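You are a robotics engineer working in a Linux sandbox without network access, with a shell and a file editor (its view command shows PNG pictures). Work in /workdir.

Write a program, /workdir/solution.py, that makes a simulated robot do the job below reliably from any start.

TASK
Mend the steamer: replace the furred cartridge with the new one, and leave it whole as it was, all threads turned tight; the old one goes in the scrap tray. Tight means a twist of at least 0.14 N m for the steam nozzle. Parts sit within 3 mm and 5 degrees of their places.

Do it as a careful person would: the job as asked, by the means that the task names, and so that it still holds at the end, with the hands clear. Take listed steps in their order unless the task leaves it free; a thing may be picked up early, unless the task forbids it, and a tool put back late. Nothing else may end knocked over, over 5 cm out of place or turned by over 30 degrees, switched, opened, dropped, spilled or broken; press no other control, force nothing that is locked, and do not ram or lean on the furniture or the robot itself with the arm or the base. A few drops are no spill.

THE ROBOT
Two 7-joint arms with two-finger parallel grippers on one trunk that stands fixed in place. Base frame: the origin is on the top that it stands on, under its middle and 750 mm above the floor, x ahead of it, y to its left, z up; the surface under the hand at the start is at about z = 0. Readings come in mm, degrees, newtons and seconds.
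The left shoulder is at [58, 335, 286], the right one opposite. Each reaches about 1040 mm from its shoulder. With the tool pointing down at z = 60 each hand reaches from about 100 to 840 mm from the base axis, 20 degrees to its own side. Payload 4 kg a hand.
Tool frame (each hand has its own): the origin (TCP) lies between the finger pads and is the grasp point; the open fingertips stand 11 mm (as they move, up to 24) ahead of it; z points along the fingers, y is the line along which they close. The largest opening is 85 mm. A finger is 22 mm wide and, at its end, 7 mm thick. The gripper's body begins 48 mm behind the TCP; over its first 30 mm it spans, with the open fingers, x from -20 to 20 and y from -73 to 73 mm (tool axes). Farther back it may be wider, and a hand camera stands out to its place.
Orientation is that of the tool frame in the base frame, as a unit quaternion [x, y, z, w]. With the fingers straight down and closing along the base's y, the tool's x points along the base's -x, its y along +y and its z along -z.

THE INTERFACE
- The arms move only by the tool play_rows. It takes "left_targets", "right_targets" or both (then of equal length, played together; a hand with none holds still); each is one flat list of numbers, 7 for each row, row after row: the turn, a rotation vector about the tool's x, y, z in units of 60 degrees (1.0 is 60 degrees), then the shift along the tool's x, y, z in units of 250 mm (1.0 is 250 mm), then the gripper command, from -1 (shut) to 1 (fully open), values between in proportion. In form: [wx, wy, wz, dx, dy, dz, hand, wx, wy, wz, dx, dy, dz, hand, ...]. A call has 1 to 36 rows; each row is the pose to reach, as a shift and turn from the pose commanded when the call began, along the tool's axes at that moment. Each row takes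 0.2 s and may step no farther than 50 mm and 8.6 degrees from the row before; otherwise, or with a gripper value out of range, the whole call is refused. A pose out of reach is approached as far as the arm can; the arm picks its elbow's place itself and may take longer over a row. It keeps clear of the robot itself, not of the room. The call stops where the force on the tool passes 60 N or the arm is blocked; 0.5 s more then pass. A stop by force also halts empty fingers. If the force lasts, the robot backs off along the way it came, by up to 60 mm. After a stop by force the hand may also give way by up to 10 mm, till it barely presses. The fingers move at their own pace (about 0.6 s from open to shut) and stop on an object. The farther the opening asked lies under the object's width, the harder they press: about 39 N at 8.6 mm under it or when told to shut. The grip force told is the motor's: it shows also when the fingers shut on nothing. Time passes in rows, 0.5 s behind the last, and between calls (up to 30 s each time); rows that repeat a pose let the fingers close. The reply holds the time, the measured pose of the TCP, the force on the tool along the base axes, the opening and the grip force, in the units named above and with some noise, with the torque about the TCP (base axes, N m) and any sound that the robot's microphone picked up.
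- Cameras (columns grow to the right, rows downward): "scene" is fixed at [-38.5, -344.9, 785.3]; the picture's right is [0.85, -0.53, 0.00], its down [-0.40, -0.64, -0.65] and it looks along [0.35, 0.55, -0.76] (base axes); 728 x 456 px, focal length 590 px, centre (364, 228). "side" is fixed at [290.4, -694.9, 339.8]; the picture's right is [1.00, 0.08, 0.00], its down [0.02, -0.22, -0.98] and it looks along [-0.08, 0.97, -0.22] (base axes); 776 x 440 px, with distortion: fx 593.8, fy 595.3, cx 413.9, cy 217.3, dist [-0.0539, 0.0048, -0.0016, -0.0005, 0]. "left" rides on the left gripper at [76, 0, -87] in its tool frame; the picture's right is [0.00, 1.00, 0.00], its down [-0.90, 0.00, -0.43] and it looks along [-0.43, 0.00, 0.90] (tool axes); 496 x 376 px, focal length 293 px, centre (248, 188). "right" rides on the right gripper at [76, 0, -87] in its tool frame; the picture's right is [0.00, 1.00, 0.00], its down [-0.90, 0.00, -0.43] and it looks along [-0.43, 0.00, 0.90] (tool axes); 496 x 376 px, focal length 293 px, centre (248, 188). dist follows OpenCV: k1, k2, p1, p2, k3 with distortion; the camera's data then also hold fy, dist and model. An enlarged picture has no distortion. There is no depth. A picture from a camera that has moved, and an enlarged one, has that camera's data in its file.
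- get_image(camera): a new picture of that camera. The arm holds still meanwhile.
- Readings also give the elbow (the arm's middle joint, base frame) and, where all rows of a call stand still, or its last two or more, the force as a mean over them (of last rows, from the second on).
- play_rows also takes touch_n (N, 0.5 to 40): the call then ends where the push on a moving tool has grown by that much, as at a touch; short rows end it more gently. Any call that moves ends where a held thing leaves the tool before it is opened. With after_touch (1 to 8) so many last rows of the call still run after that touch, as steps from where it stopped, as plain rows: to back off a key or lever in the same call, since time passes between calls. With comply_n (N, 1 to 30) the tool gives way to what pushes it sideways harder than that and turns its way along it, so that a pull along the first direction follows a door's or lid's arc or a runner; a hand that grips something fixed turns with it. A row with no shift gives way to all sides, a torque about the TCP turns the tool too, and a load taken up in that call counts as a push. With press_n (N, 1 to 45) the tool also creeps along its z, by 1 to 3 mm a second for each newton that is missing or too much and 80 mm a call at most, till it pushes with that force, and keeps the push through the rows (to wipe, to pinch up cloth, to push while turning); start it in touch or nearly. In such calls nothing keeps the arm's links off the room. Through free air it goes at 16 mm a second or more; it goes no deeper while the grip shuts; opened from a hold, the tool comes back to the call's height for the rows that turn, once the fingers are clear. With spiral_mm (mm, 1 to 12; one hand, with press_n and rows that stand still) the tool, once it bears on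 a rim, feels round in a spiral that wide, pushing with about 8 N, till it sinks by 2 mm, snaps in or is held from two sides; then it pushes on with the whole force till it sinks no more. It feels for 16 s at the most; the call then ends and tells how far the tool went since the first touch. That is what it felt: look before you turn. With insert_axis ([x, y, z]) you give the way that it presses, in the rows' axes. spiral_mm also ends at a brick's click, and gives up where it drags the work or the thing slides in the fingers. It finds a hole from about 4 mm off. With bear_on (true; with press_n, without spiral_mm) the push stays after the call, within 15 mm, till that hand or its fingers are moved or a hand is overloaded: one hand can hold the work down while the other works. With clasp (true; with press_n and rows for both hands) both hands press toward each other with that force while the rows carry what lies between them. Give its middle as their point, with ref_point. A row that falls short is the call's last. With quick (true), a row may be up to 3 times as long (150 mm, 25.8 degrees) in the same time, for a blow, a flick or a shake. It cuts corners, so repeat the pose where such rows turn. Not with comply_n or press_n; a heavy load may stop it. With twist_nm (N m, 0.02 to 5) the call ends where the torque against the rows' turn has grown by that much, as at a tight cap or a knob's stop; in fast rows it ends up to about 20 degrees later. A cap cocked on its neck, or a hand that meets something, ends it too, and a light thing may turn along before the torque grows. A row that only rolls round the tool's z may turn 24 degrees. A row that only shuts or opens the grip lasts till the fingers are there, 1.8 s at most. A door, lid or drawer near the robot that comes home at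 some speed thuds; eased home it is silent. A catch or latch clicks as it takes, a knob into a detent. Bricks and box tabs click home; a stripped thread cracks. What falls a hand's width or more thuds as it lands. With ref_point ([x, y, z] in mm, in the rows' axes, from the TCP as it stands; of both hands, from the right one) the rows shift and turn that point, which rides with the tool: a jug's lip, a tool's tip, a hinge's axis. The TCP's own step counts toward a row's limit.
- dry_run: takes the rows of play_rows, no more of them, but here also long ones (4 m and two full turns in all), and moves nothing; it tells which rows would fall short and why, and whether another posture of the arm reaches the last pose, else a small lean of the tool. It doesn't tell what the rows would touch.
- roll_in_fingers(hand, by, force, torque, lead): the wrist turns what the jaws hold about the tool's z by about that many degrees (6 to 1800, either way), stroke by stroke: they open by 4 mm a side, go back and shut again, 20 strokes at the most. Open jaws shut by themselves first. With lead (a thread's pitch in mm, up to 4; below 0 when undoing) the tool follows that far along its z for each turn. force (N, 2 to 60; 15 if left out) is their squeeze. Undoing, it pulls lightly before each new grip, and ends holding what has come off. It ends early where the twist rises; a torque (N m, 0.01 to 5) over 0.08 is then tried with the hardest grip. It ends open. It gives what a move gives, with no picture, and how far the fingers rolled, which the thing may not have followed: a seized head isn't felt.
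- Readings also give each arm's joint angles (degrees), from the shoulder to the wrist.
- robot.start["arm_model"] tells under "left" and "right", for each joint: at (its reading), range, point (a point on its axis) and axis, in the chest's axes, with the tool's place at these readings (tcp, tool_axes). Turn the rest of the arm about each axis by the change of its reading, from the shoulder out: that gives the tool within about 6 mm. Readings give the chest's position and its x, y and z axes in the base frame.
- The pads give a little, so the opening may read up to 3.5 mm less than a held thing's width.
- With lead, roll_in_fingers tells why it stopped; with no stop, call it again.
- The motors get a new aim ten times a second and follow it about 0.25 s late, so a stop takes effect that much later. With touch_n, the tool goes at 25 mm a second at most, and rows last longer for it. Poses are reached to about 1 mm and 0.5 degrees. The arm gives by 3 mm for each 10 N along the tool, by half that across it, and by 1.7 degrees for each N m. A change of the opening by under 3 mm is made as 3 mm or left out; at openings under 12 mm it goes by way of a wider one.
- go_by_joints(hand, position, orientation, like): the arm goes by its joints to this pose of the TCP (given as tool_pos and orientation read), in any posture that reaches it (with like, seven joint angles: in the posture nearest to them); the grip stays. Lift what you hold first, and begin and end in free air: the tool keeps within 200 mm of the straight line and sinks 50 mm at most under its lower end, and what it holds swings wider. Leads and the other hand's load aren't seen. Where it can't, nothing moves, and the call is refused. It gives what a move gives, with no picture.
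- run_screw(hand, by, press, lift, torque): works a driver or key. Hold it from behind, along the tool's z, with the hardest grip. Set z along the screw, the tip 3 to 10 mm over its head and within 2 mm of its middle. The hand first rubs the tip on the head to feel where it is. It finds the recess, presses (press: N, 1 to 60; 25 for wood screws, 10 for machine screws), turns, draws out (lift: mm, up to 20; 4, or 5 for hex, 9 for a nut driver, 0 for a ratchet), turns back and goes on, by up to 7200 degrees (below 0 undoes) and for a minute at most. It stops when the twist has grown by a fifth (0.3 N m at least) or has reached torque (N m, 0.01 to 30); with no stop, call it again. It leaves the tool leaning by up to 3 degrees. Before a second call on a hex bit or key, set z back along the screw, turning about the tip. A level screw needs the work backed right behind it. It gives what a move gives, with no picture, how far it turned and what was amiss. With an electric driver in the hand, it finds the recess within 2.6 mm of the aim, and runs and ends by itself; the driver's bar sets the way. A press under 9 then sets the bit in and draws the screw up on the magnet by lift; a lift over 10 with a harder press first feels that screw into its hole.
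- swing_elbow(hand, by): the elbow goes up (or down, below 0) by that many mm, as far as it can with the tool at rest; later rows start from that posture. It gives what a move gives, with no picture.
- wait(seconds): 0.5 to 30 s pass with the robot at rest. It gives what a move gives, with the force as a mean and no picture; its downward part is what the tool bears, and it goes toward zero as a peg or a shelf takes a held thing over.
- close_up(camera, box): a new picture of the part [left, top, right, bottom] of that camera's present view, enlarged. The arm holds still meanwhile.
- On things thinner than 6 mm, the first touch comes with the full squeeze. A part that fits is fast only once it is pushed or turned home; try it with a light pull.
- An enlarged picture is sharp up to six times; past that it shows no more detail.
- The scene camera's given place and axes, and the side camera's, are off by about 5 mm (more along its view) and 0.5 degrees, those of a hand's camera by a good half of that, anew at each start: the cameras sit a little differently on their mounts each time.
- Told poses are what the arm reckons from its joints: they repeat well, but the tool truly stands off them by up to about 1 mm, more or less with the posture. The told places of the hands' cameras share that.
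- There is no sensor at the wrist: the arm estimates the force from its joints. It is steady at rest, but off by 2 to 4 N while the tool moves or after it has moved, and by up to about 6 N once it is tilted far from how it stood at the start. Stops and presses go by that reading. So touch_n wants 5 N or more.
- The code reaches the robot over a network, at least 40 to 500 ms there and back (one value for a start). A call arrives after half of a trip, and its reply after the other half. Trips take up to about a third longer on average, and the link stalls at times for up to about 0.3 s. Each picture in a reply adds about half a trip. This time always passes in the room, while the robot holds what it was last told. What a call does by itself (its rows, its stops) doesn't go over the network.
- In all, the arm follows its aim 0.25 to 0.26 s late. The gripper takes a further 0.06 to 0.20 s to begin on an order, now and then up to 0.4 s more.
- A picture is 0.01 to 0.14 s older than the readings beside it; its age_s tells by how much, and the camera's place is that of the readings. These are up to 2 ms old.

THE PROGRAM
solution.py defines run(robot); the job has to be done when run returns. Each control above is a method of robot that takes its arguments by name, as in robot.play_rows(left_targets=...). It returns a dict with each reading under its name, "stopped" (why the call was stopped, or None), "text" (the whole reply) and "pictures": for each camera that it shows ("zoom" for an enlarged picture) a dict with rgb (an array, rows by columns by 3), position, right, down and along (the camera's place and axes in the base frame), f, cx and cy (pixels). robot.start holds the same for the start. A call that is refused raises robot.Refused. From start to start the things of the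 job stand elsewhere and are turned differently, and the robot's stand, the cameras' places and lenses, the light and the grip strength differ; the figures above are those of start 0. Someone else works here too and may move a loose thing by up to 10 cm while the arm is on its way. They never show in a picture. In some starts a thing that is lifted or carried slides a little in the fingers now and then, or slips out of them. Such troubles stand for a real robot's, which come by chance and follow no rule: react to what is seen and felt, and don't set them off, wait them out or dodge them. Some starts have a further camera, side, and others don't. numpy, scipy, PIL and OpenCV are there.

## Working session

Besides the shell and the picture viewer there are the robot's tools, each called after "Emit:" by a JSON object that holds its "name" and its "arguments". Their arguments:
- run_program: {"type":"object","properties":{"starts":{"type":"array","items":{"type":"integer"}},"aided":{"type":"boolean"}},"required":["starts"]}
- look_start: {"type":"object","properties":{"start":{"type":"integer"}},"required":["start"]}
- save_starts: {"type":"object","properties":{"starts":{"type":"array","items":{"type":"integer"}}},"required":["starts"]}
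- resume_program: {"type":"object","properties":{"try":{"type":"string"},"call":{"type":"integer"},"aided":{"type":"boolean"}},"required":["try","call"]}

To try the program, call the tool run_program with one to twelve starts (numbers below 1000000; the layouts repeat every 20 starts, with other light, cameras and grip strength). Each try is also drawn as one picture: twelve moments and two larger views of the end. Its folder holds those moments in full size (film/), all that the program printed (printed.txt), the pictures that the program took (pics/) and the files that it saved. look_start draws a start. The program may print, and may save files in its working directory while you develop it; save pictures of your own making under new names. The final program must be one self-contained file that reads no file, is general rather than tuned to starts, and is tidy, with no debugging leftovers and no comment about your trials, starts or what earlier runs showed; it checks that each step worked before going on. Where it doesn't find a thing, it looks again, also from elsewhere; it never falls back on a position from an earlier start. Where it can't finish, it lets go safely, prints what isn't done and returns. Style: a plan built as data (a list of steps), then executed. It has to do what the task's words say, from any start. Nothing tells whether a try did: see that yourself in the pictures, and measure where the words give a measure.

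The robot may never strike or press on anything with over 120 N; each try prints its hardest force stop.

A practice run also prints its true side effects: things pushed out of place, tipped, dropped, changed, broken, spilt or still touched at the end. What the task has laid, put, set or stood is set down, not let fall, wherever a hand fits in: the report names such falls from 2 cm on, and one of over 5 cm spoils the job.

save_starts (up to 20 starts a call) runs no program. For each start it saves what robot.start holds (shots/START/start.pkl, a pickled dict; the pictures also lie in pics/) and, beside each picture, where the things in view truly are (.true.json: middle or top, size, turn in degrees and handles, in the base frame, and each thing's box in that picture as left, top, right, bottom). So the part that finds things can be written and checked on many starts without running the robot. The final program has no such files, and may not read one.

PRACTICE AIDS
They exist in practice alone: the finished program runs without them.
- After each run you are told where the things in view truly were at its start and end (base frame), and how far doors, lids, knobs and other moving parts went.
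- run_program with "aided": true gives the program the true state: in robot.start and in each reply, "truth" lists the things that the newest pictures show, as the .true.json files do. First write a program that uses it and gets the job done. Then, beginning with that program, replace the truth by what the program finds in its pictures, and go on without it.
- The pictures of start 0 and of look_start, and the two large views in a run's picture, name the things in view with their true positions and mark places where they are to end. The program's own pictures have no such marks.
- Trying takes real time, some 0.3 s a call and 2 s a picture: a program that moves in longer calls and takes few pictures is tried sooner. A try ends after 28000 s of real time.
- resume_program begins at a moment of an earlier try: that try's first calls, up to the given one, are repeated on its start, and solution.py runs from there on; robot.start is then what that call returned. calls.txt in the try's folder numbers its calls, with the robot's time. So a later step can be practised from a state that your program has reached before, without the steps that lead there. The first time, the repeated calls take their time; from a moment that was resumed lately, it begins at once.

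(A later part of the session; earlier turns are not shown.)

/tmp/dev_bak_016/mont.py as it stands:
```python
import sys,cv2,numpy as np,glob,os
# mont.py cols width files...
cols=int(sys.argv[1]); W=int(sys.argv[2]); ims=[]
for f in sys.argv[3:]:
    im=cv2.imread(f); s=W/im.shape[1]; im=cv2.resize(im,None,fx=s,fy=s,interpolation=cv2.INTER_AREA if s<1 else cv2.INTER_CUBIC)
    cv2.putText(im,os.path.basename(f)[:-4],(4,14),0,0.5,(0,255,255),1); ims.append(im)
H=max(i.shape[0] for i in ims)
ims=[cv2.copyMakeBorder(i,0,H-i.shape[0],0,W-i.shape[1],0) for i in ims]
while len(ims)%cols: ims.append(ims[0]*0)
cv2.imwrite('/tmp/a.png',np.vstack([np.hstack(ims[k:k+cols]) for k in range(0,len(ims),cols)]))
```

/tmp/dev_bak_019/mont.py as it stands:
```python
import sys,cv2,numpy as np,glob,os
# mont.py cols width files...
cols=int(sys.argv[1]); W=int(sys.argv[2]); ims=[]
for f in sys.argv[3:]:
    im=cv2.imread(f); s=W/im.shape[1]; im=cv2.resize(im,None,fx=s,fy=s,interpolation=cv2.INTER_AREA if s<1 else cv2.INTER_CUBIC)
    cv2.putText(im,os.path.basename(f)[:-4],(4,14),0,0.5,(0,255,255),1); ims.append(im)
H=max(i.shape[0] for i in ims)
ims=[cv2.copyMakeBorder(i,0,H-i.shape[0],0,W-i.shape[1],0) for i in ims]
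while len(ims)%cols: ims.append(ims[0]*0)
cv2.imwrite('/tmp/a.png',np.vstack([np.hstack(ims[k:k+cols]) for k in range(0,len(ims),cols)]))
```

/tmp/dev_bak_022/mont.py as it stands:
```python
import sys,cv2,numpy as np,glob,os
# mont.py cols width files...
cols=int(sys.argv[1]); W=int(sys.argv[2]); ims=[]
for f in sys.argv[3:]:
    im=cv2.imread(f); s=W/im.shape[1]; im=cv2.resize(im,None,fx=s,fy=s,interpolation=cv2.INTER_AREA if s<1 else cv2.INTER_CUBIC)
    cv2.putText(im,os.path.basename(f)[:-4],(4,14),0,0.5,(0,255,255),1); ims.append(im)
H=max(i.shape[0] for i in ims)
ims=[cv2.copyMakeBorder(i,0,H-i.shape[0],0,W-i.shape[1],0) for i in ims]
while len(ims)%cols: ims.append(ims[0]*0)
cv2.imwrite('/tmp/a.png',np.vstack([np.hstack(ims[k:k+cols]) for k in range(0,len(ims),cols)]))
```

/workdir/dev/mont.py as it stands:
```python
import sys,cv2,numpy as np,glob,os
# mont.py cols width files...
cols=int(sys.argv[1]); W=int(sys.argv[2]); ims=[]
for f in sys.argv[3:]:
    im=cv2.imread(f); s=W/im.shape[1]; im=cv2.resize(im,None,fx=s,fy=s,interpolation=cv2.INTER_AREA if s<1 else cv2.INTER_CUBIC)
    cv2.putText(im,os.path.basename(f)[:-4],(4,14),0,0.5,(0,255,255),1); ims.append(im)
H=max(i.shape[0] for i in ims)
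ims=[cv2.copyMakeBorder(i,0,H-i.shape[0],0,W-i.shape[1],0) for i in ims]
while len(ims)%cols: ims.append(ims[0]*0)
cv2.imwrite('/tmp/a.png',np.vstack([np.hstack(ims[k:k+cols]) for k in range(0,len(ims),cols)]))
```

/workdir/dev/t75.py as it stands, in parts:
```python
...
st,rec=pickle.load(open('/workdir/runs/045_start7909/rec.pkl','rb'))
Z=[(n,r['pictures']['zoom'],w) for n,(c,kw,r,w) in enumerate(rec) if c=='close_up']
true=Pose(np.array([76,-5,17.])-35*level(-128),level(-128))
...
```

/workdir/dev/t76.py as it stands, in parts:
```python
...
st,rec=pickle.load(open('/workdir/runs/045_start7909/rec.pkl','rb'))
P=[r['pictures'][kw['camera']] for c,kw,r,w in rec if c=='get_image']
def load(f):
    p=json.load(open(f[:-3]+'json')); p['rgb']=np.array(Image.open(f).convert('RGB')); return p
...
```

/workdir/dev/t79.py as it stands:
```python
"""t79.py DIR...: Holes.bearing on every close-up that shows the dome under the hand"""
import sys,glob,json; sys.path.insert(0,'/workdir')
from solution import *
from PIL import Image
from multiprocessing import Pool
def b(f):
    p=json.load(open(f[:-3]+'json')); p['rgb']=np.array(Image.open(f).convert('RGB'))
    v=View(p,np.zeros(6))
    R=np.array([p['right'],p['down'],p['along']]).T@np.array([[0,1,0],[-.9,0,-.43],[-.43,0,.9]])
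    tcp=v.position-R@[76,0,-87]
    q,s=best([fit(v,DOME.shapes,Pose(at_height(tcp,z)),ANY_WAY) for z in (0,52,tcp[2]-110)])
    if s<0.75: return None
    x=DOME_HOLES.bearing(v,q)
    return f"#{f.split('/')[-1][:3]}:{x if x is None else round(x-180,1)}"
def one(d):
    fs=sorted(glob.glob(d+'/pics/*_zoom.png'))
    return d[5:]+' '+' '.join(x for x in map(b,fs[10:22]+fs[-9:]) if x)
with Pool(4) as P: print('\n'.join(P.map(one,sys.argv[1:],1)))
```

Emit:
{"name": "run_program", "arguments": {"starts": [11010,11111,11212,11313,11414,11515,11616,11717,11818,11919], "aided": false}}

```text
start 11010: the program ran to its end; ended at 547 s after 344 calls; force stops 0; side effects: none; picture: runs/051_start11010/film.png
truly, at the start (base frame, mm): cap steamer middle [330.0, 21.0, 36.0], turned -100.0 degrees; new cartridge middle [121.0, 244.0, 17.0], turned 82.0 degrees; steam dome middle [330.0, 21.0, 105.0], turned -100.0 degrees; scrap tray top [341.0, 272.0, 4.0], turned -87.0 degrees; box lid middle [263.0, 508.0, 100.0], turned -88.0 degrees; cap steamer leaflet middle [563.0, 71.0, 133.0], turned -91.0 degrees; baseball cap middle [294.0, 505.0, 74.0], its own corners [[165.0, 584.0, 38.0], [165.0, 441.0, 27.0], [373.0, 430.0, 60.0], [370.0, 566.0, 82.0]], 71% lying open; storage box middle [263.0, 508.0, 50.0], turned -88.0 degrees; baseball cap middle [272.0, 514.0, 49.0], its own corners [[123.0, 580.0, 15.0], [133.0, 430.0, 13.0], [343.0, 438.0, 15.0], [400.0, 607.0, 62.0]], 68% lying open; baseball cap middle [269.0, 514.0, 46.0], its own corners [[133.0, 586.0, 6.0], [139.0, 432.0, 6.0], [347.0, 453.0, 14.0], [348.0, 589.0, 16.0]], 70% lying open; scrap tray middle [341.0, 272.0, 15.0], turned -87.0 degrees; spray bottle trigger middle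 [587.0, -451.0, 225.0], turned to -0.0 degrees (shut 0.0, open 20.0); cartridge board middle [216.0, 200.0, 12.0], turned -100.0 degrees
truly, at the end (base frame, mm): cap steamer middle [330.0, 21.0, 36.0], turned -100.0 degrees; new cartridge middle [330.0, 20.0, 62.0], turned -144.0 degrees; steam dome middle [330.0, 21.0, 105.0], turned -101.0 degrees; furred cartridge middle [342.0, 273.0, 39.0], turned -88.0 degrees; scrap tray top [341.0, 272.0, 4.0], turned -87.0 degrees; box lid middle [263.0, 508.0, 100.0], turned -88.0 degrees; lid of the empty box middle [495.0, -665.0, 100.0], turned -92.0 degrees; spray bottle trigger middle [587.0, -451.0, 225.0], turned to -0.0 degrees (shut 0.0, open 20.0); baseball cap middle [294.0, 505.0, 74.0], its own corners [[165.0, 584.0, 38.0], [165.0, 441.0, 27.0], [373.0, 430.0, 60.0], [370.0, 566.0, 82.0]], 71% lying open; storage box middle [263.0, 508.0, 50.0], turned -88.0 degrees; baseball cap middle [272.0, 514.0, 49.0], its own corners [[123.0, 580.0, 15.0], [133.0, 430.0, 13.0], [343.0, 438.0, 15.0], [400.0, 607.0, 62.0]], 68% lying open; lint roller roll middle [222.0, -607.0, 26.0], turned to 0.0 degrees (shut 0.0, open 360.0); baseball cap middle [269.0, 514.0, 46.0], its own corners [[133.0, 586.0, 6.0], [139.0, 432.0, 6.0], [347.0, 453.0, 14.0], [348.0, 589.0, 16.0]], 70% lying open; lint roller middle [215.0, -658.0, 26.0], turned 82.0 degrees; empty storage box middle [495.0, -665.0, 50.0], turned -92.0 degrees; sponge middle [390.0, -485.0, 16.0]
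truly, parts that move: spray bottle trigger turns from 0 (shut) to 20 (open) degrees: -0 at the start, -0 to -0 on the way, -0 at the end; lint roller roll turns from 0 (shut) to 360 (open) degrees: 0 at the start, 0 to 0 on the way, 0 at the end
The steamer is mended.

start 11111: the program ran to its end; ended at 541 s after 323 calls; force stops 0; side effects: none; picture: runs/051_start11111/film.png
truly, at the start (base frame, mm): cap steamer middle [268.0, -17.0, 36.0], turned -86.0 degrees; new cartridge middle [247.0, 246.0, 43.0], turned -82.0 degrees; steam dome middle [268.0, -17.0, 105.0], turned -86.0 degrees; scrap tray top [377.0, 283.0, 4.0], turned -76.0 degrees; cap steamer leaflet middle [568.0, 9.0, 133.0], turned -92.0 degrees; box lid middle [263.0, 508.0, 100.0], turned -88.0 degrees; baseball cap middle [294.0, 505.0, 74.0], its own corners [[165.0, 584.0, 38.0], [165.0, 441.0, 27.0], [373.0, 430.0, 60.0], [370.0, 566.0, 82.0]], 71% lying open; scrap tray middle [377.0, 283.0, 15.0], turned -76.0 degrees; storage box middle [263.0, 508.0, 50.0], turned -88.0 degrees; baseball cap middle [272.0, 514.0, 49.0], its own corners [[123.0, 580.0, 15.0], [133.0, 430.0, 13.0], [343.0, 438.0, 15.0], [400.0, 607.0, 62.0]], 68% lying open; cartridge board middle [247.0, 246.0, 12.0], turned -82.0 degrees
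truly, at the end (base frame, mm): cap steamer middle [268.0, -17.0, 36.0], turned -86.0 degrees; new cartridge middle [268.0, -16.0, 62.0], turned -97.0 degrees; steam dome middle [268.0, -17.0, 105.0], turned -86.0 degrees; furred cartridge middle [370.0, 268.0, 39.0], turned -65.0 degrees; scrap tray top [377.0, 283.0, 4.0], turned -76.0 degrees; box lid middle [263.0, 508.0, 100.0], turned -88.0 degrees; lid of the empty box middle [495.0, -665.0, 100.0], turned -92.0 degrees; baseball cap middle [294.0, 505.0, 74.0], its own corners [[165.0, 584.0, 38.0], [165.0, 441.0, 27.0], [373.0, 430.0, 60.0], [370.0, 566.0, 82.0]], 71% lying open; storage box middle [263.0, 508.0, 50.0], turned -88.0 degrees; lint roller roll middle [222.0, -607.0, 26.0], turned to 0.0 degrees (shut 0.0, open 360.0); baseball cap middle [272.0, 514.0, 49.0], its own corners [[123.0, 580.0, 15.0], [133.0, 430.0, 13.0], [343.0, 438.0, 15.0], [400.0, 607.0, 62.0]], 68% lying open; lint roller middle [215.0, -658.0, 26.0], turned 82.0 degrees; empty storage box middle [495.0, -665.0, 50.0], turned -92.0 degrees; sponge middle [390.0, -485.0, 16.0]; cap brush middle [209.0, -428.0, 16.0], turned -62.0 degrees; spray bottle middle [600.0, -485.0, 135.0], turned -70.0 degrees
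truly, parts that move: lint roller roll turns from 0 (shut) to 360 (open) degrees: 0 at the start, 0 to 0 on the way, 0 at the end
The steamer is mended.

start 11212: the program ran to its end; ended at 556 s after 361 calls; force stops 0; side effects: none; picture: runs/051_start11212/film.png
truly, at the start (base frame, mm): cap steamer middle [317.0, -69.0, 36.0], turned -54.0 degrees; new cartridge middle [188.0, 111.0, 17.0], turned 29.0 degrees; steam dome middle [317.0, -69.0, 105.0], turned -54.0 degrees; scrap tray top [336.0, 242.0, 4.0], turned -103.0 degrees; cap steamer leaflet middle [560.0, 15.0, 133.0], turned -90.0 degrees; spray bottle trigger middle [587.0, -451.0, 225.0], turned to -0.0 degrees (shut 0.0, open 20.0); scrap tray middle [336.0, 242.0, 15.0], turned -103.0 degrees; box lid middle [263.0, 508.0, 100.0], turned -88.0 degrees; spray bottle middle [600.0, -485.0, 135.0], turned -70.0 degrees; baseball cap middle [294.0, 505.0, 74.0], its own corners [[165.0, 584.0, 38.0], [165.0, 441.0, 27.0], [373.0, 430.0, 60.0], [370.0, 566.0, 82.0]], 71% lying open; sponge middle [390.0, -485.0, 16.0]
truly, at the end (base frame, mm): cap steamer middle [317.0, -68.0, 36.0], turned -54.0 degrees; new cartridge middle [317.0, -69.0, 62.0], turned -172.0 degrees; steam dome middle [317.0, -68.0, 105.0], turned -54.0 degrees; furred cartridge middle [337.0, 242.0, 39.0], turned -35.0 degrees; scrap tray top [336.0, 242.0, 4.0], turned -103.0 degrees; box lid middle [263.0, 508.0, 100.0], turned -88.0 degrees; lid of the empty box middle [495.0, -665.0, 100.0], turned -92.0 degrees; baseball cap middle [294.0, 505.0, 74.0], its own corners [[165.0, 584.0, 38.0], [165.0, 441.0, 27.0], [373.0, 430.0, 60.0], [370.0, 566.0, 82.0]], 71% lying open; spray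 bottle trigger middle [587.0, -451.0, 225.0], turned to -0.0 degrees (shut 0.0, open 20.0); storage box middle [263.0, 508.0, 50.0], turned -88.0 degrees; lint roller roll middle [222.0, -607.0, 26.0], turned to 0.0 degrees (shut 0.0, open 360.0); baseball cap middle [272.0, 514.0, 49.0], its own corners [[123.0, 580.0, 15.0], [133.0, 430.0, 13.0], [343.0, 438.0, 15.0], [400.0, 607.0, 62.0]], 68% lying open; lint roller middle [215.0, -658.0, 26.0], turned 82.0 degrees; empty storage box middle [495.0, -665.0, 50.0], turned -92.0 degrees; sponge middle [390.0, -485.0, 16.0]; cap brush middle [209.0, -428.0, 16.0], turned -62.0 degrees
truly, parts that move: spray bottle trigger turns from 0 (shut) to 20 (open) degrees: -0 at the start, -0 to -0 on the way, -0 at the end; lint roller roll turns from 0 (shut) to 360 (open) degrees: 0 at the start, 0 to 0 on the way, 0 at the end
The steamer is mended.

start 11313: the program ran to its end; ended at 503 s after 331 calls; force stops 0; side effects: none; picture: runs/051_start11313/film.png
truly, at the start (base frame, mm): cap steamer middle [216.0, -55.0, 36.0], turned -101.0 degrees; new cartridge middle [201.0, 205.0, 43.0], turned 21.0 degrees; steam dome middle [216.0, -55.0, 105.0], turned -101.0 degrees; scrap tray top [358.0, 294.0, 4.0], turned -95.0 degrees; cap steamer leaflet middle [550.0, 31.0, 133.0], turned -94.0 degrees; scrap tray middle [358.0, 294.0, 15.0], turned -95.0 degrees; box lid middle [263.0, 508.0, 100.0], turned -88.0 degrees; cartridge board middle [234.0, 230.0, 12.0], turned -82.0 degrees; baseball cap middle [294.0, 505.0, 74.0], its own corners [[165.0, 584.0, 38.0], [165.0, 441.0, 27.0], [373.0, 430.0, 60.0], [370.0, 566.0, 82.0]], 71% lying open; storage box middle [263.0,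 508.0, 50.0], turned -88.0 degrees; baseball cap middle [272.0, 514.0, 49.0], its own corners [[123.0, 580.0, 15.0], [133.0, 430.0, 13.0], [343.0, 438.0, 15.0], [400.0, 607.0, 62.0]], 68% lying open; baseball cap middle [269.0, 514.0, 46.0], its own corners [[133.0, 586.0, 6.0], [139.0, 432.0, 6.0], [347.0, 453.0, 14.0], [348.0, 589.0, 16.0]], 70% lying open
truly, at the end (base frame, mm): cap steamer middle [217.0, -54.0, 36.0], turned -101.0 degrees; new cartridge middle [217.0, -53.0, 62.0], turned 7.0 degrees; steam dome middle [217.0, -54.0, 105.0], turned -104.0 degrees; furred cartridge middle [359.0, 295.0, 39.0], turned -82.0 degrees; scrap tray top [358.0, 294.0, 4.0], turned -95.0 degrees; box lid middle [263.0, 508.0, 100.0], turned -88.0 degrees; lid of the empty box middle [495.0, -665.0, 100.0], turned -92.0 degrees; baseball cap middle [294.0, 505.0, 74.0], its own corners [[165.0, 584.0, 38.0], [165.0, 441.0, 27.0], [373.0, 430.0, 60.0], [370.0, 566.0, 82.0]], 71% lying open; storage box middle [263.0, 508.0, 50.0], turned -88.0 degrees; lint roller roll middle [222.0, -607.0, 26.0], turned to 0.0 degrees (shut 0.0, open 360.0); baseball cap middle [272.0, 514.0, 49.0], its own corners [[123.0, 580.0, 15.0], [133.0, 430.0, 13.0], [343.0, 438.0, 15.0], [400.0, 607.0, 62.0]], 68% lying open; lint roller middle [215.0, -658.0, 26.0], turned 82.0 degrees; baseball cap middle [269.0, 514.0, 46.0], its own corners [[133.0, 586.0, 6.0], [139.0, 432.0, 6.0], [347.0, 453.0, 14.0], [348.0, 589.0, 16.0]], 70% lying open; empty storage box middle [495.0, -665.0, 50.0], turned -92.0 degrees; sponge middle [390.0, -485.0, 16.0]; cap brush middle [209.0, -428.0, 16.0], turned -62.0 degrees
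truly, parts that move: lint roller roll turns from 0 (shut) to 360 (open) degrees: 0 at the start, 0 to 0 on the way, 0 at the end
The steamer is mended.

start 11414: the program ran to its end; ended at 667 s after 346 calls; force stops 0; side effects: none; picture: runs/051_start11414/film.png
truly, at the start (base frame, mm): cap steamer middle [234.0, -9.0, 36.0], turned -103.0 degrees; new cartridge middle [188.0, 118.0, 17.0], turned -33.0 degrees; steam dome middle [234.0, -9.0, 105.0], turned -103.0 degrees; scrap tray top [356.0, 256.0, 4.0], turned -106.0 degrees; cap steamer leaflet middle [556.0, 34.0, 133.0], turned -84.0 degrees; scrap tray middle [356.0, 256.0, 15.0], turned -106.0 degrees; box lid middle [263.0, 508.0, 100.0], turned -88.0 degrees; baseball cap middle [294.0, 505.0, 74.0], its own corners [[165.0, 584.0, 38.0], [165.0, 441.0, 27.0], [373.0, 430.0, 60.0], [370.0, 566.0, 82.0]], 71% lying open; storage box middle [263.0, 508.0, 50.0], turned -88.0 degrees; spray bottle trigger middle [587.0, -451.0, 225.0], turned to -0.0 degrees (shut 0.0, open 20.0); baseball cap middle [272.0, 514.0, 49.0], its own corners [[123.0, 580.0, 15.0], [133.0, 430.0, 13.0], [343.0, 438.0, 15.0], [400.0, 607.0, 62.0]], 68% lying open; baseball cap middle [269.0, 514.0, 46.0], its own corners [[133.0, 586.0, 6.0], [139.0, 432.0, 6.0], [347.0, 453.0, 14.0], [348.0, 589.0, 16.0]], 70% lying open; cartridge board middle [213.0, 212.0, 12.0], turned -117.0 degrees; spray bottle middle [600.0, -485.0, 135.0], turned -70.0 degrees
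truly, at the end (base frame, mm): cap steamer middle [234.0, -10.0, 36.0], turned -103.0 degrees; new cartridge middle [235.0, -10.0, 62.0], turned 34.0 degrees; steam dome middle [234.0, -10.0, 105.0], turned -103.0 degrees; furred cartridge middle [355.0, 252.0, 39.0], turned -71.0 degrees; scrap tray top [356.0, 256.0, 4.0], turned -106.0 degrees; box lid middle [263.0, 508.0, 100.0], turned -88.0 degrees; lid of the empty box middle [495.0, -665.0, 100.0], turned -92.0 degrees; baseball cap middle [294.0, 505.0, 74.0], its own corners [[165.0, 584.0, 38.0], [165.0, 441.0, 27.0], [373.0, 430.0, 60.0], [370.0, 566.0, 82.0]], 71% lying open; spray bottle trigger middle [587.0, -451.0, 225.0], turned to -0.0 degrees (shut 0.0, open 20.0); storage box middle [263.0, 508.0, 50.0], turned -88.0 degrees; lint roller roll middle [222.0, -607.0, 26.0], turned to 0.0 degrees (shut 0.0, open 360.0); baseball cap middle [272.0, 514.0, 49.0], its own corners [[123.0, 580.0, 15.0], [133.0, 430.0, 13.0], [343.0, 438.0, 15.0], [400.0, 607.0, 62.0]], 68% lying open; lint roller middle [215.0, -658.0, 26.0], turned 82.0 degrees; baseball cap middle [269.0, 514.0, 46.0], its own corners [[133.0, 586.0, 6.0], [139.0, 432.0, 6.0], [347.0, 453.0, 14.0], [348.0, 589.0, 16.0]], 70% lying open; empty storage box middle [495.0, -665.0, 50.0], turned -92.0 degrees; sponge middle [390.0, -485.0, 16.0]
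truly, parts that move: spray bottle trigger turns from 0 (shut) to 20 (open) degrees: -0 at the start, -0 to -0 on the way, -0 at the end; lint roller roll turns from 0 (shut) to 360 (open) degrees: 0 at the start, 0 to 0 on the way, 0 at the end
The steamer is mended.

start 11515: the program ran to its end; ended at 510 s after 347 calls; force stops 0; side effects: none; picture: runs/051_start11515/film.png
truly, at the start (base frame, mm): cap steamer middle [250.0, -19.0, 36.0], turned -52.0 degrees; new cartridge middle [169.0, 238.0, 35.0], turned -91.0 degrees; steam dome middle [250.0, -19.0, 105.0], turned -52.0 degrees; scrap tray top [349.0, 267.0, 4.0], turned -82.0 degrees; cap steamer leaflet middle [555.0, 10.0, 133.0], turned -92.0 degrees; scrap tray middle [349.0, 267.0, 15.0], turned -82.0 degrees; box lid middle [263.0, 508.0, 100.0], turned -88.0 degrees; baseball cap middle [294.0, 505.0, 74.0], its own corners [[165.0, 584.0, 38.0], [165.0, 441.0, 27.0], [373.0, 430.0, 60.0], [370.0, 566.0, 82.0]], 71% lying open; cartridge board middle [230.0, 206.0, 12.0], turned -98.0 degrees; storage box middle [263.0, 508.0, 50.0], turned -88.0 degrees; baseball cap middle [272.0, 514.0, 49.0], its own corners [[123.0, 580.0, 15.0], [133.0, 430.0, 13.0], [343.0, 438.0, 15.0], [400.0, 607.0, 62.0]], 68% lying open; baseball cap middle [269.0, 514.0, 46.0], its own corners [[133.0, 586.0, 6.0], [139.0, 432.0, 6.0], [347.0, 453.0, 14.0], [348.0, 589.0, 16.0]], 70% lying open
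truly, at the end (base frame, mm): cap steamer middle [250.0, -19.0, 36.0], turned -52.0 degrees; new cartridge middle [250.0, -18.0, 62.0], turned -112.0 degrees; steam dome middle [250.0, -19.0, 105.0], turned -53.0 degrees; furred cartridge middle [349.0, 267.0, 39.0], turned -47.0 degrees; scrap tray top [349.0, 267.0, 4.0], turned -82.0 degrees; box lid middle [263.0, 508.0, 100.0], turned -88.0 degrees; lid of the empty box middle [495.0, -665.0, 100.0], turned -92.0 degrees; baseball cap middle [294.0, 505.0, 74.0], its own corners [[165.0, 584.0, 38.0], [165.0, 441.0, 27.0], [373.0, 430.0, 60.0], [370.0, 566.0, 82.0]], 71% lying open; storage box middle [263.0, 508.0, 50.0], turned -88.0 degrees; lint roller roll middle [222.0, -607.0, 26.0], turned to 0.0 degrees (shut 0.0, open 360.0); baseball cap middle [272.0, 514.0, 49.0], its own corners [[123.0, 580.0, 15.0], [133.0, 430.0, 13.0], [343.0, 438.0, 15.0], [400.0, 607.0, 62.0]], 68% lying open; lint roller middle [215.0, -658.0, 26.0], turned 82.0 degrees; baseball cap middle [269.0, 514.0, 46.0], its own corners [[133.0, 586.0, 6.0], [139.0, 432.0, 6.0], [347.0, 453.0, 14.0], [348.0, 589.0, 16.0]], 70% lying open; empty storage box middle [495.0, -665.0, 50.0], turned -92.0 degrees; sponge middle [390.0, -485.0, 16.0]; cap brush middle [209.0, -428.0, 16.0], turned -62.0 degrees
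truly, parts that move: lint roller roll turns from 0 (shut) to 360 (open) degrees: 0 at the start, 0 to 0 on the way, 0 at the end
press the dome on: the dome has slipped out of the fingers
press the dome on: the dome has slipped out of the fingers
The steamer is mended.

start 11616: the program ran to its end; ended at 582 s after 341 calls; force stops 0; side effects: none; picture: runs/051_start11616/film.png
truly, at the start (base frame, mm): cap steamer middle [291.0, -40.0, 36.0], turned -88.0 degrees; new cartridge middle [237.0, 292.0, 17.0], turned 169.0 degrees; steam dome middle [291.0, -40.0, 105.0], turned -88.0 degrees; scrap tray top [346.0, 290.0, 4.0], turned -78.0 degrees; box lid middle [263.0, 508.0, 100.0], turned -88.0 degrees; scrap tray middle [346.0, 290.0, 15.0], turned -78.0 degrees; cap steamer leaflet middle [546.0, 98.0, 133.0], turned -95.0 degrees; baseball cap middle [294.0, 505.0, 74.0], its own corners [[165.0, 584.0, 38.0], [165.0, 441.0, 27.0], [373.0, 430.0, 60.0], [370.0, 566.0, 82.0]], 71% lying open; storage box middle [263.0, 508.0, 50.0], turned -88.0 degrees; baseball cap middle [272.0, 514.0, 49.0], its own corners [[123.0, 580.0, 15.0], [133.0, 430.0, 13.0], [343.0, 438.0, 15.0], [400.0, 607.0, 62.0]], 68% lying open; spray bottle middle [600.0, -485.0, 135.0], turned -70.0 degrees; cartridge board middle [201.0, 190.0, 12.0], turned -99.0 degrees; sponge middle [390.0, -485.0, 16.0]
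truly, at the end (base frame, mm): cap steamer middle [291.0, -40.0, 36.0], turned -88.0 degrees; new cartridge middle [291.0, -41.0, 62.0], turned -32.0 degrees; steam dome middle [291.0, -40.0, 105.0], turned -89.0 degrees; furred cartridge middle [332.0, 289.0, 39.0], turned -86.0 degrees; scrap tray top [346.0, 290.0, 4.0], turned -78.0 degrees; box lid middle [263.0, 508.0, 100.0], turned -88.0 degrees; lid of the empty box middle [495.0, -665.0, 100.0], turned -92.0 degrees; baseball cap middle [294.0, 505.0, 74.0], its own corners [[165.0, 584.0, 38.0], [165.0, 441.0, 27.0], [373.0, 430.0, 60.0], [370.0, 566.0, 82.0]], 71% lying open; storage box middle [263.0, 508.0, 50.0], turned -88.0 degrees; lint roller roll middle [222.0, -607.0, 26.0], turned to 0.0 degrees (shut 0.0, open 360.0); baseball cap middle [272.0, 514.0, 49.0], its own corners [[123.0, 580.0, 15.0], [133.0, 430.0, 13.0], [343.0, 438.0, 15.0], [400.0, 607.0, 62.0]], 68% lying open; lint roller middle [215.0, -658.0, 26.0], turned 82.0 degrees; empty storage box middle [495.0, -665.0, 50.0], turned -92.0 degrees; sponge middle [390.0, -485.0, 16.0]; cap brush middle [209.0, -428.0, 16.0], turned -62.0 degrees; spray bottle middle [600.0, -485.0, 135.0], turned -70.0 degrees
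truly, parts that move: lint roller roll turns from 0 (shut) to 360 (open) degrees: 0 at the start, 0 to 0 on the way, 0 at the end
press the dome on: the dome has slipped out of the fingers
The steamer is mended.

start 11717: the program ran to its end; ended at 544 s after 314 calls; force stops 0; side effects: none; picture: runs/051_start11717/film.png
truly, at the start (base frame, mm): cap steamer middle [281.0, -44.0, 36.0], turned -149.0 degrees; new cartridge middle [264.0, 249.0, 43.0], turned -88.0 degrees; steam dome middle [281.0, -44.0, 105.0], turned -149.0 degrees; scrap tray top [370.0, 254.0, 4.0], turned -97.0 degrees; cap steamer leaflet middle [547.0, 1.0, 133.0], turned -88.0 degrees; scrap tray middle [370.0, 254.0, 15.0], turned -97.0 degrees; box lid middle [263.0, 508.0, 100.0], turned -88.0 degrees; cartridge board middle [226.0, 229.0, 12.0], turned -107.0 degrees; baseball cap middle [294.0, 505.0, 74.0], its own corners [[165.0, 584.0, 38.0], [165.0, 441.0, 27.0], [373.0, 430.0, 60.0], [370.0, 566.0, 82.0]], 71% lying open; storage box middle [263.0, 508.0, 50.0], turned -88.0 degrees; baseball cap middle [272.0, 514.0, 49.0], its own corners [[123.0, 580.0, 15.0], [133.0, 430.0, 13.0], [343.0, 438.0, 15.0], [400.0, 607.0, 62.0]], 68% lying open; baseball cap middle [269.0, 514.0, 46.0], its own corners [[133.0, 586.0, 6.0], [139.0, 432.0, 6.0], [347.0, 453.0, 14.0], [348.0, 589.0, 16.0]], 70% lying open; spray bottle middle [600.0, -485.0, 135.0], turned -70.0 degrees
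truly, at the end (base frame, mm): cap steamer middle [281.0, -43.0, 36.0], turned -149.0 degrees; new cartridge middle [282.0, -43.0, 63.0], turned -105.0 degrees; steam dome middle [281.0, -43.0, 105.0], turned -149.0 degrees; furred cartridge middle [371.0, 255.0, 39.0], turned -141.0 degrees; scrap tray top [370.0, 255.0, 4.0], turned -97.0 degrees; box lid middle [263.0, 508.0, 100.0], turned -88.0 degrees; lid of the empty box middle [495.0, -665.0, 100.0], turned -92.0 degrees; baseball cap middle [294.0, 505.0, 74.0], its own corners [[165.0, 584.0, 38.0], [165.0, 441.0, 27.0], [373.0, 430.0, 60.0], [370.0, 566.0, 82.0]], 71% lying open; storage box middle [263.0, 508.0, 50.0], turned -88.0 degrees; lint roller roll middle [222.0, -607.0, 26.0], turned to 0.0 degrees (shut 0.0, open 360.0); baseball cap middle [272.0, 514.0, 49.0], its own corners [[123.0, 580.0, 15.0], [133.0, 430.0, 13.0], [343.0, 438.0, 15.0], [400.0, 607.0, 62.0]], 68% lying open; lint roller middle [215.0, -658.0, 26.0], turned 82.0 degrees; baseball cap middle [269.0, 514.0, 46.0], its own corners [[133.0, 586.0, 6.0], [139.0, 432.0, 6.0], [347.0, 453.0, 14.0], [348.0, 589.0, 16.0]], 70% lying open; empty storage box middle [495.0, -665.0, 50.0], turned -92.0 degrees; sponge middle [390.0, -485.0, 16.0]; cap brush middle [209.0, -428.0, 16.0], turned -62.0 degrees
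truly, parts that move: lint roller roll turns from 0 (shut) to 360 (open) degrees: 0 at the start, 0 to 0 on the way, 0 at the end
The steamer is mended.

start 11818: the program ran to its end; ended at 584 s after 346 calls; force stops 0; side effects: none; picture: runs/051_start11818/film.png
truly, at the start (base frame, mm): cap steamer middle [245.0, -17.0, 36.0], turned -77.0 degrees; new cartridge middle [254.0, 120.0, 17.0], turned 38.0 degrees; steam dome middle [245.0, -17.0, 105.0], turned -77.0 degrees; scrap tray top [307.0, 303.0, 4.0], turned -73.0 degrees; cap steamer leaflet middle [569.0, -20.0, 133.0], turned -95.0 degrees; scrap tray middle [307.0, 303.0, 15.0], turned -73.0 degrees; box lid middle [263.0, 508.0, 100.0], turned -88.0 degrees; baseball cap middle [294.0, 505.0, 74.0], its own corners [[165.0, 584.0, 38.0], [165.0, 441.0, 27.0], [373.0, 430.0, 60.0], [370.0, 566.0, 82.0]], 71% lying open; storage box middle [263.0, 508.0, 50.0], turned -88.0 degrees; spray bottle trigger middle [587.0, -451.0, 225.0], turned to -0.0 degrees (shut 0.0, open 20.0); baseball cap middle [272.0, 514.0, 49.0], its own corners [[123.0, 580.0, 15.0], [133.0, 430.0, 13.0], [343.0, 438.0, 15.0], [400.0, 607.0, 62.0]], 68% lying open; cartridge board middle [168.0, 169.0, 12.0], turned -53.0 degrees
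truly, at the end (base frame, mm): cap steamer middle [245.0, -17.0, 36.0], turned -77.0 degrees; new cartridge middle [246.0, -18.0, 62.0], turned -55.0 degrees; steam dome middle [245.0, -17.0, 105.0], turned -76.0 degrees; furred cartridge middle [300.0, 290.0, 39.0], turned -69.0 degrees; scrap tray top [307.0, 303.0, 4.0], turned -73.0 degrees; box lid middle [263.0, 508.0, 100.0], turned -88.0 degrees; lid of the empty box middle [495.0, -665.0, 100.0], turned -92.0 degrees; baseball cap middle [294.0, 505.0, 74.0], its own corners [[165.0, 584.0, 38.0], [165.0, 441.0, 27.0], [373.0, 430.0, 60.0], [370.0, 566.0, 82.0]], 71% lying open; spray bottle trigger middle [587.0, -451.0, 225.0], turned to -0.0 degrees (shut 0.0, open 20.0); storage box middle [263.0, 508.0, 50.0], turned -88.0 degrees; lint roller roll middle [222.0, -607.0, 26.0], turned to 0.0 degrees (shut 0.0, open 360.0); baseball cap middle [272.0, 514.0, 49.0], its own corners [[123.0, 580.0, 15.0], [133.0, 430.0, 13.0], [343.0, 438.0, 15.0], [400.0, 607.0, 62.0]], 68% lying open; lint roller middle [215.0, -658.0, 26.0], turned 82.0 degrees; empty storage box middle [495.0, -665.0, 50.0], turned -92.0 degrees; sponge middle [390.0, -485.0, 16.0]; cap brush middle [209.0, -428.0, 16.0], turned -62.0 degrees
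truly, parts that move: spray bottle trigger turns from 0 (shut) to 20 (open) degrees: -0 at the start, -0 to -0 on the way, -0 at the end; lint roller roll turns from 0 (shut) to 360 (open) degrees: 0 at the start, 0 to 0 on the way, 0 at the end
The steamer is mended.

start 11919: the program ran to its end; ended at 601 s after 332 calls; force stops 0; side effects: none; picture: runs/051_start11919/film.png
truly, at the start (base frame, mm): cap steamer middle [233.0, -83.0, 36.0], turned -70.0 degrees; new cartridge middle [227.0, 298.0, 17.0], turned -3.0 degrees; steam dome middle [233.0, -83.0, 105.0], turned -70.0 degrees; scrap tray top [340.0, 298.0, 4.0], turned -86.0 degrees; cap steamer leaflet middle [543.0, -15.0, 133.0], turned -90.0 degrees; scrap tray middle [340.0, 298.0, 15.0], turned -86.0 degrees; box lid middle [263.0, 508.0, 100.0], turned -88.0 degrees; baseball cap middle [294.0, 505.0, 74.0], its own corners [[165.0, 584.0, 38.0], [165.0, 441.0, 27.0], [373.0, 430.0, 60.0], [370.0, 566.0, 82.0]], 71% lying open; spray bottle middle [600.0, -485.0, 135.0], turned -70.0 degrees; storage box middle [263.0, 508.0, 50.0], turned -88.0 degrees; cartridge board middle [204.0, 207.0, 12.0], turned -94.0 degrees
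truly, at the end (base frame, mm): cap steamer middle [233.0, -83.0, 36.0], turned -70.0 degrees; new cartridge middle [233.0, -84.0, 62.0], turned 126.0 degrees; steam dome middle [233.0, -83.0, 105.0], turned -70.0 degrees; furred cartridge middle [332.0, 286.0, 39.0], turned -60.0 degrees; scrap tray top [340.0, 298.0, 4.0], turned -86.0 degrees; box lid middle [263.0, 508.0, 100.0], turned -88.0 degrees; lid of the empty box middle [495.0, -665.0, 100.0], turned -92.0 degrees; baseball cap middle [294.0, 505.0, 74.0], its own corners [[165.0, 584.0, 38.0], [165.0, 441.0, 27.0], [373.0, 430.0, 60.0], [370.0, 566.0, 82.0]], 71% lying open; storage box middle [263.0, 508.0, 50.0], turned -88.0 degrees; lint roller roll middle [222.0, -607.0, 26.0], turned to 0.0 degrees (shut 0.0, open 360.0); baseball cap middle [272.0, 514.0, 49.0], its own corners [[123.0, 580.0, 15.0], [133.0, 430.0, 13.0], [343.0, 438.0, 15.0], [400.0, 607.0, 62.0]], 68% lying open; lint roller middle [215.0, -658.0, 26.0], turned 82.0 degrees; baseball cap middle [269.0, 514.0, 46.0], its own corners [[133.0, 586.0, 6.0], [139.0, 432.0, 6.0], [347.0, 453.0, 14.0], [348.0, 589.0, 16.0]], 70% lying open; empty storage box middle [495.0, -665.0, 50.0], turned -92.0 degrees; sponge middle [390.0, -485.0, 16.0]; cap brush middle [209.0, -428.0, 16.0], turned -62.0 degrees
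truly, parts that move: lint roller roll turns from 0 (shut) to 360 (open) degrees: 0 at the start, 0 to 0 on the way, 0 at the end
The steamer is mended.
```

```bash
cd /workdir && for s in 11515 11616 11313; do echo "== $s"; tail -62 runs/051_start$s/calls.txt | awk '{printf "%s:%s:%s ", $1,$2,$4} END{print ""}' | sed 's/play_rows/P/g; s/close_up/Z/g; s/dry_run/D/g; s/get_image/I/g'; python3 - <<EOF
import glob,json,numpy as np
for f in sorted(glob.glob('runs/051_start$s/pics/*.json'))[-19:]:
    p=json.load(open(f))
    if 'position' not in p: continue
    R=np.array([p['right'],p['down'],p['along']]).T@np.array([[0,1,0],[-.9,0,-.43],[-.43,0,.9]])
    print(f.split('/')[-1], np.round(p['position']-R@[76,0,-87]), round(np.degrees(np.arctan2(-R[1,0],-R[0,0]))), end=' | ')
print()
EOF
done; timeout 400 python3 dev/t79.py runs/051_start11313 runs/051_start11515 runs/051_start11616; python3 dev/mont.py 6 266 $(ls runs/051_start11515/pics/*.png | tail -19 | head -18) $(ls runs/051_start11616/pics/*.png | tail -15 | head -12)
```

```text
== 11515
286:425.8:Z 287:426.6:P 288:429.9:P 289:430.0:Z 290:431.7:P 291:433.9:P 292:435.1:P 293:436.5:P 294:438.0:P 295:438.1:I 296:438.5:Z 297:439.0:D 298:440.2:P 299:440.3:Z 300:441.1:P 301:444.5:P 302:444.5:Z 303:445.8:P 304:447.9:P 305:449.2:P 306:450.4:P 307:452.0:P 308:452.0:I 309:452.4:Z 310:452.9:D 311:454.1:P 312:454.2:Z 313:455.0:P 314:458.4:P 315:458.5:Z 316:460.1:P 317:462.3:P 318:465.2:P 319:466.8:P 320:466.9:D 321:468.7:P 322:468.7:Z 323:468.9:Z 324:471.0:P 325:473.8:P 326:473.8:Z 327:473.9:Z 328:474.8:P 329:474.8:Z 330:474.9:Z 331:475.8:P 332:476.7:P 333:479.4:P 334:481.1:P 335:483.7:P 336:486.3:P 337:488.0:P 338:489.6:P 339:489.6:Z 340:489.9:D 341:493.2:P 342:493.3:Z 343:493.4:I 344:495.0:P 345:503.0:P 346:504.6:P 347:510.5:go_by_joints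 
325_zoom.json [ 359. -290.  180.] -171 | 328_zoom.json [ 359. -290.  110.] -171 | 335_right.json [ 358. -291.  193.] -171 | 336_zoom.json [ 359. -291.  192.] -171 | 339_zoom.json [ 358. -294.  180.] -172 | 342_zoom.json [ 359. -295.  110.] -172 | 348_right.json [ 358. -294.  193.] -172 | 349_zoom.json [ 359. -294.  193.] -172 | 352_zoom.json [ 362. -298.  179.] -173 | 355_zoom.json [ 362. -299.  109.] -173 | 363_zoom.json [ 270. -184.  234.] -173 | 364_zoom.json [ 270. -184.  234.] -173 | 367_zoom.json [249. -19. 181.] -173 | 368_zoom.json [249. -19. 181.] -173 | 370_zoom.json [249. -19. 181.] -170 | 371_zoom.json [249. -19. 181.] -170 | 381_zoom.json [249. -18. 222.] -170 | 384_zoom.json [349. 268. 194.] -116 | 385_right.json [349. 268. 195.] -116 | 
== 11616
280:483.0:P 281:484.2:P 282:485.3:P 283:486.4:P 284:487.6:P 285:488.7:P 286:490.0:P 287:491.1:P 288:492.8:P 289:493.0:Z 290:495.0:P 291:502.5:P 292:507.5:go_by_joints 293:507.8:D 294:512.1:P 295:512.3:Z 296:512.9:D 297:514.3:P 298:514.5:Z 299:515.5:P 300:519.0:P 301:519.2:Z 302:521.1:P 303:523.4:P 304:525.1:P 305:526.4:P 306:528.1:P 307:528.3:I 308:528.9:Z 309:529.6:D 310:531.0:P 311:531.2:Z 312:532.2:P 313:535.7:P 314:535.9:Z 315:537.8:P 316:540.1:P 317:543.2:P 318:544.9:P 319:545.2:D 320:547.1:P 321:547.3:Z 322:547.6:Z 323:549.9:P 324:552.9:P 325:553.1:Z 326:553.4:Z 327:554.5:P 328:555.4:P 329:558.3:P 330:560.3:P 331:563.0:P 332:565.0:P 333:566.7:P 334:566.9:Z 335:567.3:D 336:570.9:P 337:571.1:Z 338:571.5:I 339:573.0:P 340:581.2:P 341:582.3:P 
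253_zoom.json [267.  -2. 164.] 121 | 261_zoom.json [290. -42. 171.] 121 | 264_zoom.json [289. -41. 170.] -151 | 267_zoom.json [289. -42. 100.] -151 | 330_zoom.json [290. -41. 163.] -160 | 337_zoom.json [ 440. -280.  163.] -172 | 340_zoom.json [ 441. -281.  178.] -172 | 343_zoom.json [ 441. -281.  108.] -172 | 349_right.json [ 440. -281.  195.] -172 | 350_zoom.json [ 440. -280.  195.] -172 | 354_zoom.json [ 442. -279.  180.] -172 | 357_zoom.json [ 442. -278.  110.] -172 | 364_zoom.json [ 314. -205.  235.] -171 | 365_zoom.json [ 315. -205.  235.] -171 | 368_zoom.json [292. -41. 182.] -172 | 369_zoom.json [292. -41. 182.] -172 | 378_zoom.json [292. -42. 221.] -171 | 381_zoom.json [333. 291. 195.] -114 | 382_right.json [332. 291. 195.] -114 | 
== 11313
270:425.7:P 271:426.9:P 272:427.8:P 273:428.7:P 274:430.3:P 275:431.3:P 276:432.3:P 277:433.2:P 278:434.2:P 279:435.2:P 280:436.1:P 281:437.1:P 282:438.1:P 283:439.0:P 284:440.0:P 285:441.1:P 286:442.3:P 287:443.9:P 288:443.9:Z 289:444.2:D 290:448.2:P 291:448.2:Z 292:448.7:D 293:450.0:P 294:450.0:Z 295:450.9:P 296:454.2:P 297:454.3:Z 298:456.0:P 299:458.2:P 300:461.2:P 301:462.7:P 302:462.9:D 303:464.7:P 304:464.7:Z 305:464.9:Z 306:465.7:P 307:467.7:P 308:470.4:P 309:470.5:Z 310:470.7:Z 311:471.5:P 312:472.3:P 313:475.0:P 314:476.6:P 315:479.1:P 316:481.7:P 317:483.1:P 318:484.6:P 319:484.7:Z 320:485.0:D 321:485.0:D 322:485.1:D 323:485.2:D 324:485.3:D 325:485.3:D 326:488.9:P 327:489.0:Z 328:489.1:I 329:490.6:P 330:498.2:P 331:503.1:go_by_joints 
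232_zoom.json [340.  72. 147.] -124 | 237_zoom.json [383. 146. 105.] -123 | 240_zoom.json [384. 147.  33.] -124 | 248_zoom.json [195. -93. 164.] -119 | 249_zoom.json [195. -93. 164.] -119 | 256_zoom.json [216. -55. 172.] -119 | 260_zoom.json [216. -56. 171.] -30 | 263_zoom.json [217. -55. 100.] -31 | 327_zoom.json [217. -54. 164.] -41 | 330_zoom.json [ 371. -279.  165.] -170 | 333_zoom.json [ 371. -279.  180.] -170 | 336_zoom.json [ 371. -280.  110.] -170 | 344_zoom.json [ 246. -217.  235.] -170 | 345_zoom.json [ 246. -217.  235.] -170 | 349_zoom.json [217. -55. 189.] -170 | 350_zoom.json [217. -55. 189.] -170 | 360_zoom.json [217. -56. 232.] -169 | 368_zoom.json [428. 238. 195.] -130 | 369_right.json [428. 238. 195.] -130 | 
051_start11313 #066:-100.0 #069:-100.0 #073:-100.0 #080:-100.0 #083:-100.0 #092:-100.0 #330:-100.2 #333:-100.2 #336:-100.2 #345:-100.8 #349:-100.8 #350:-100.8 #360:-102.5
051_start11515 #041:-52.0 #065:-52.0 #068:-52.0 #072:-51.8 #079:-52.0 #082:-52.2 #091:-52.2 #355:-55.0 #364:-54.8 #367:-54.8 #368:-54.8 #370:-51.5 #371:-51.5 #381:-52.5
051_start11616 #041:-88.0 #066:-88.0 #069:-88.0 #073:-88.0 #080:-88.0 #083:-88.0 #092:-87.8 #350:-88.8 #354:-88.8 #357:-89.0 #365:-88.8 #368:-88.8 #369:-88.8 #378:-88.2
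```

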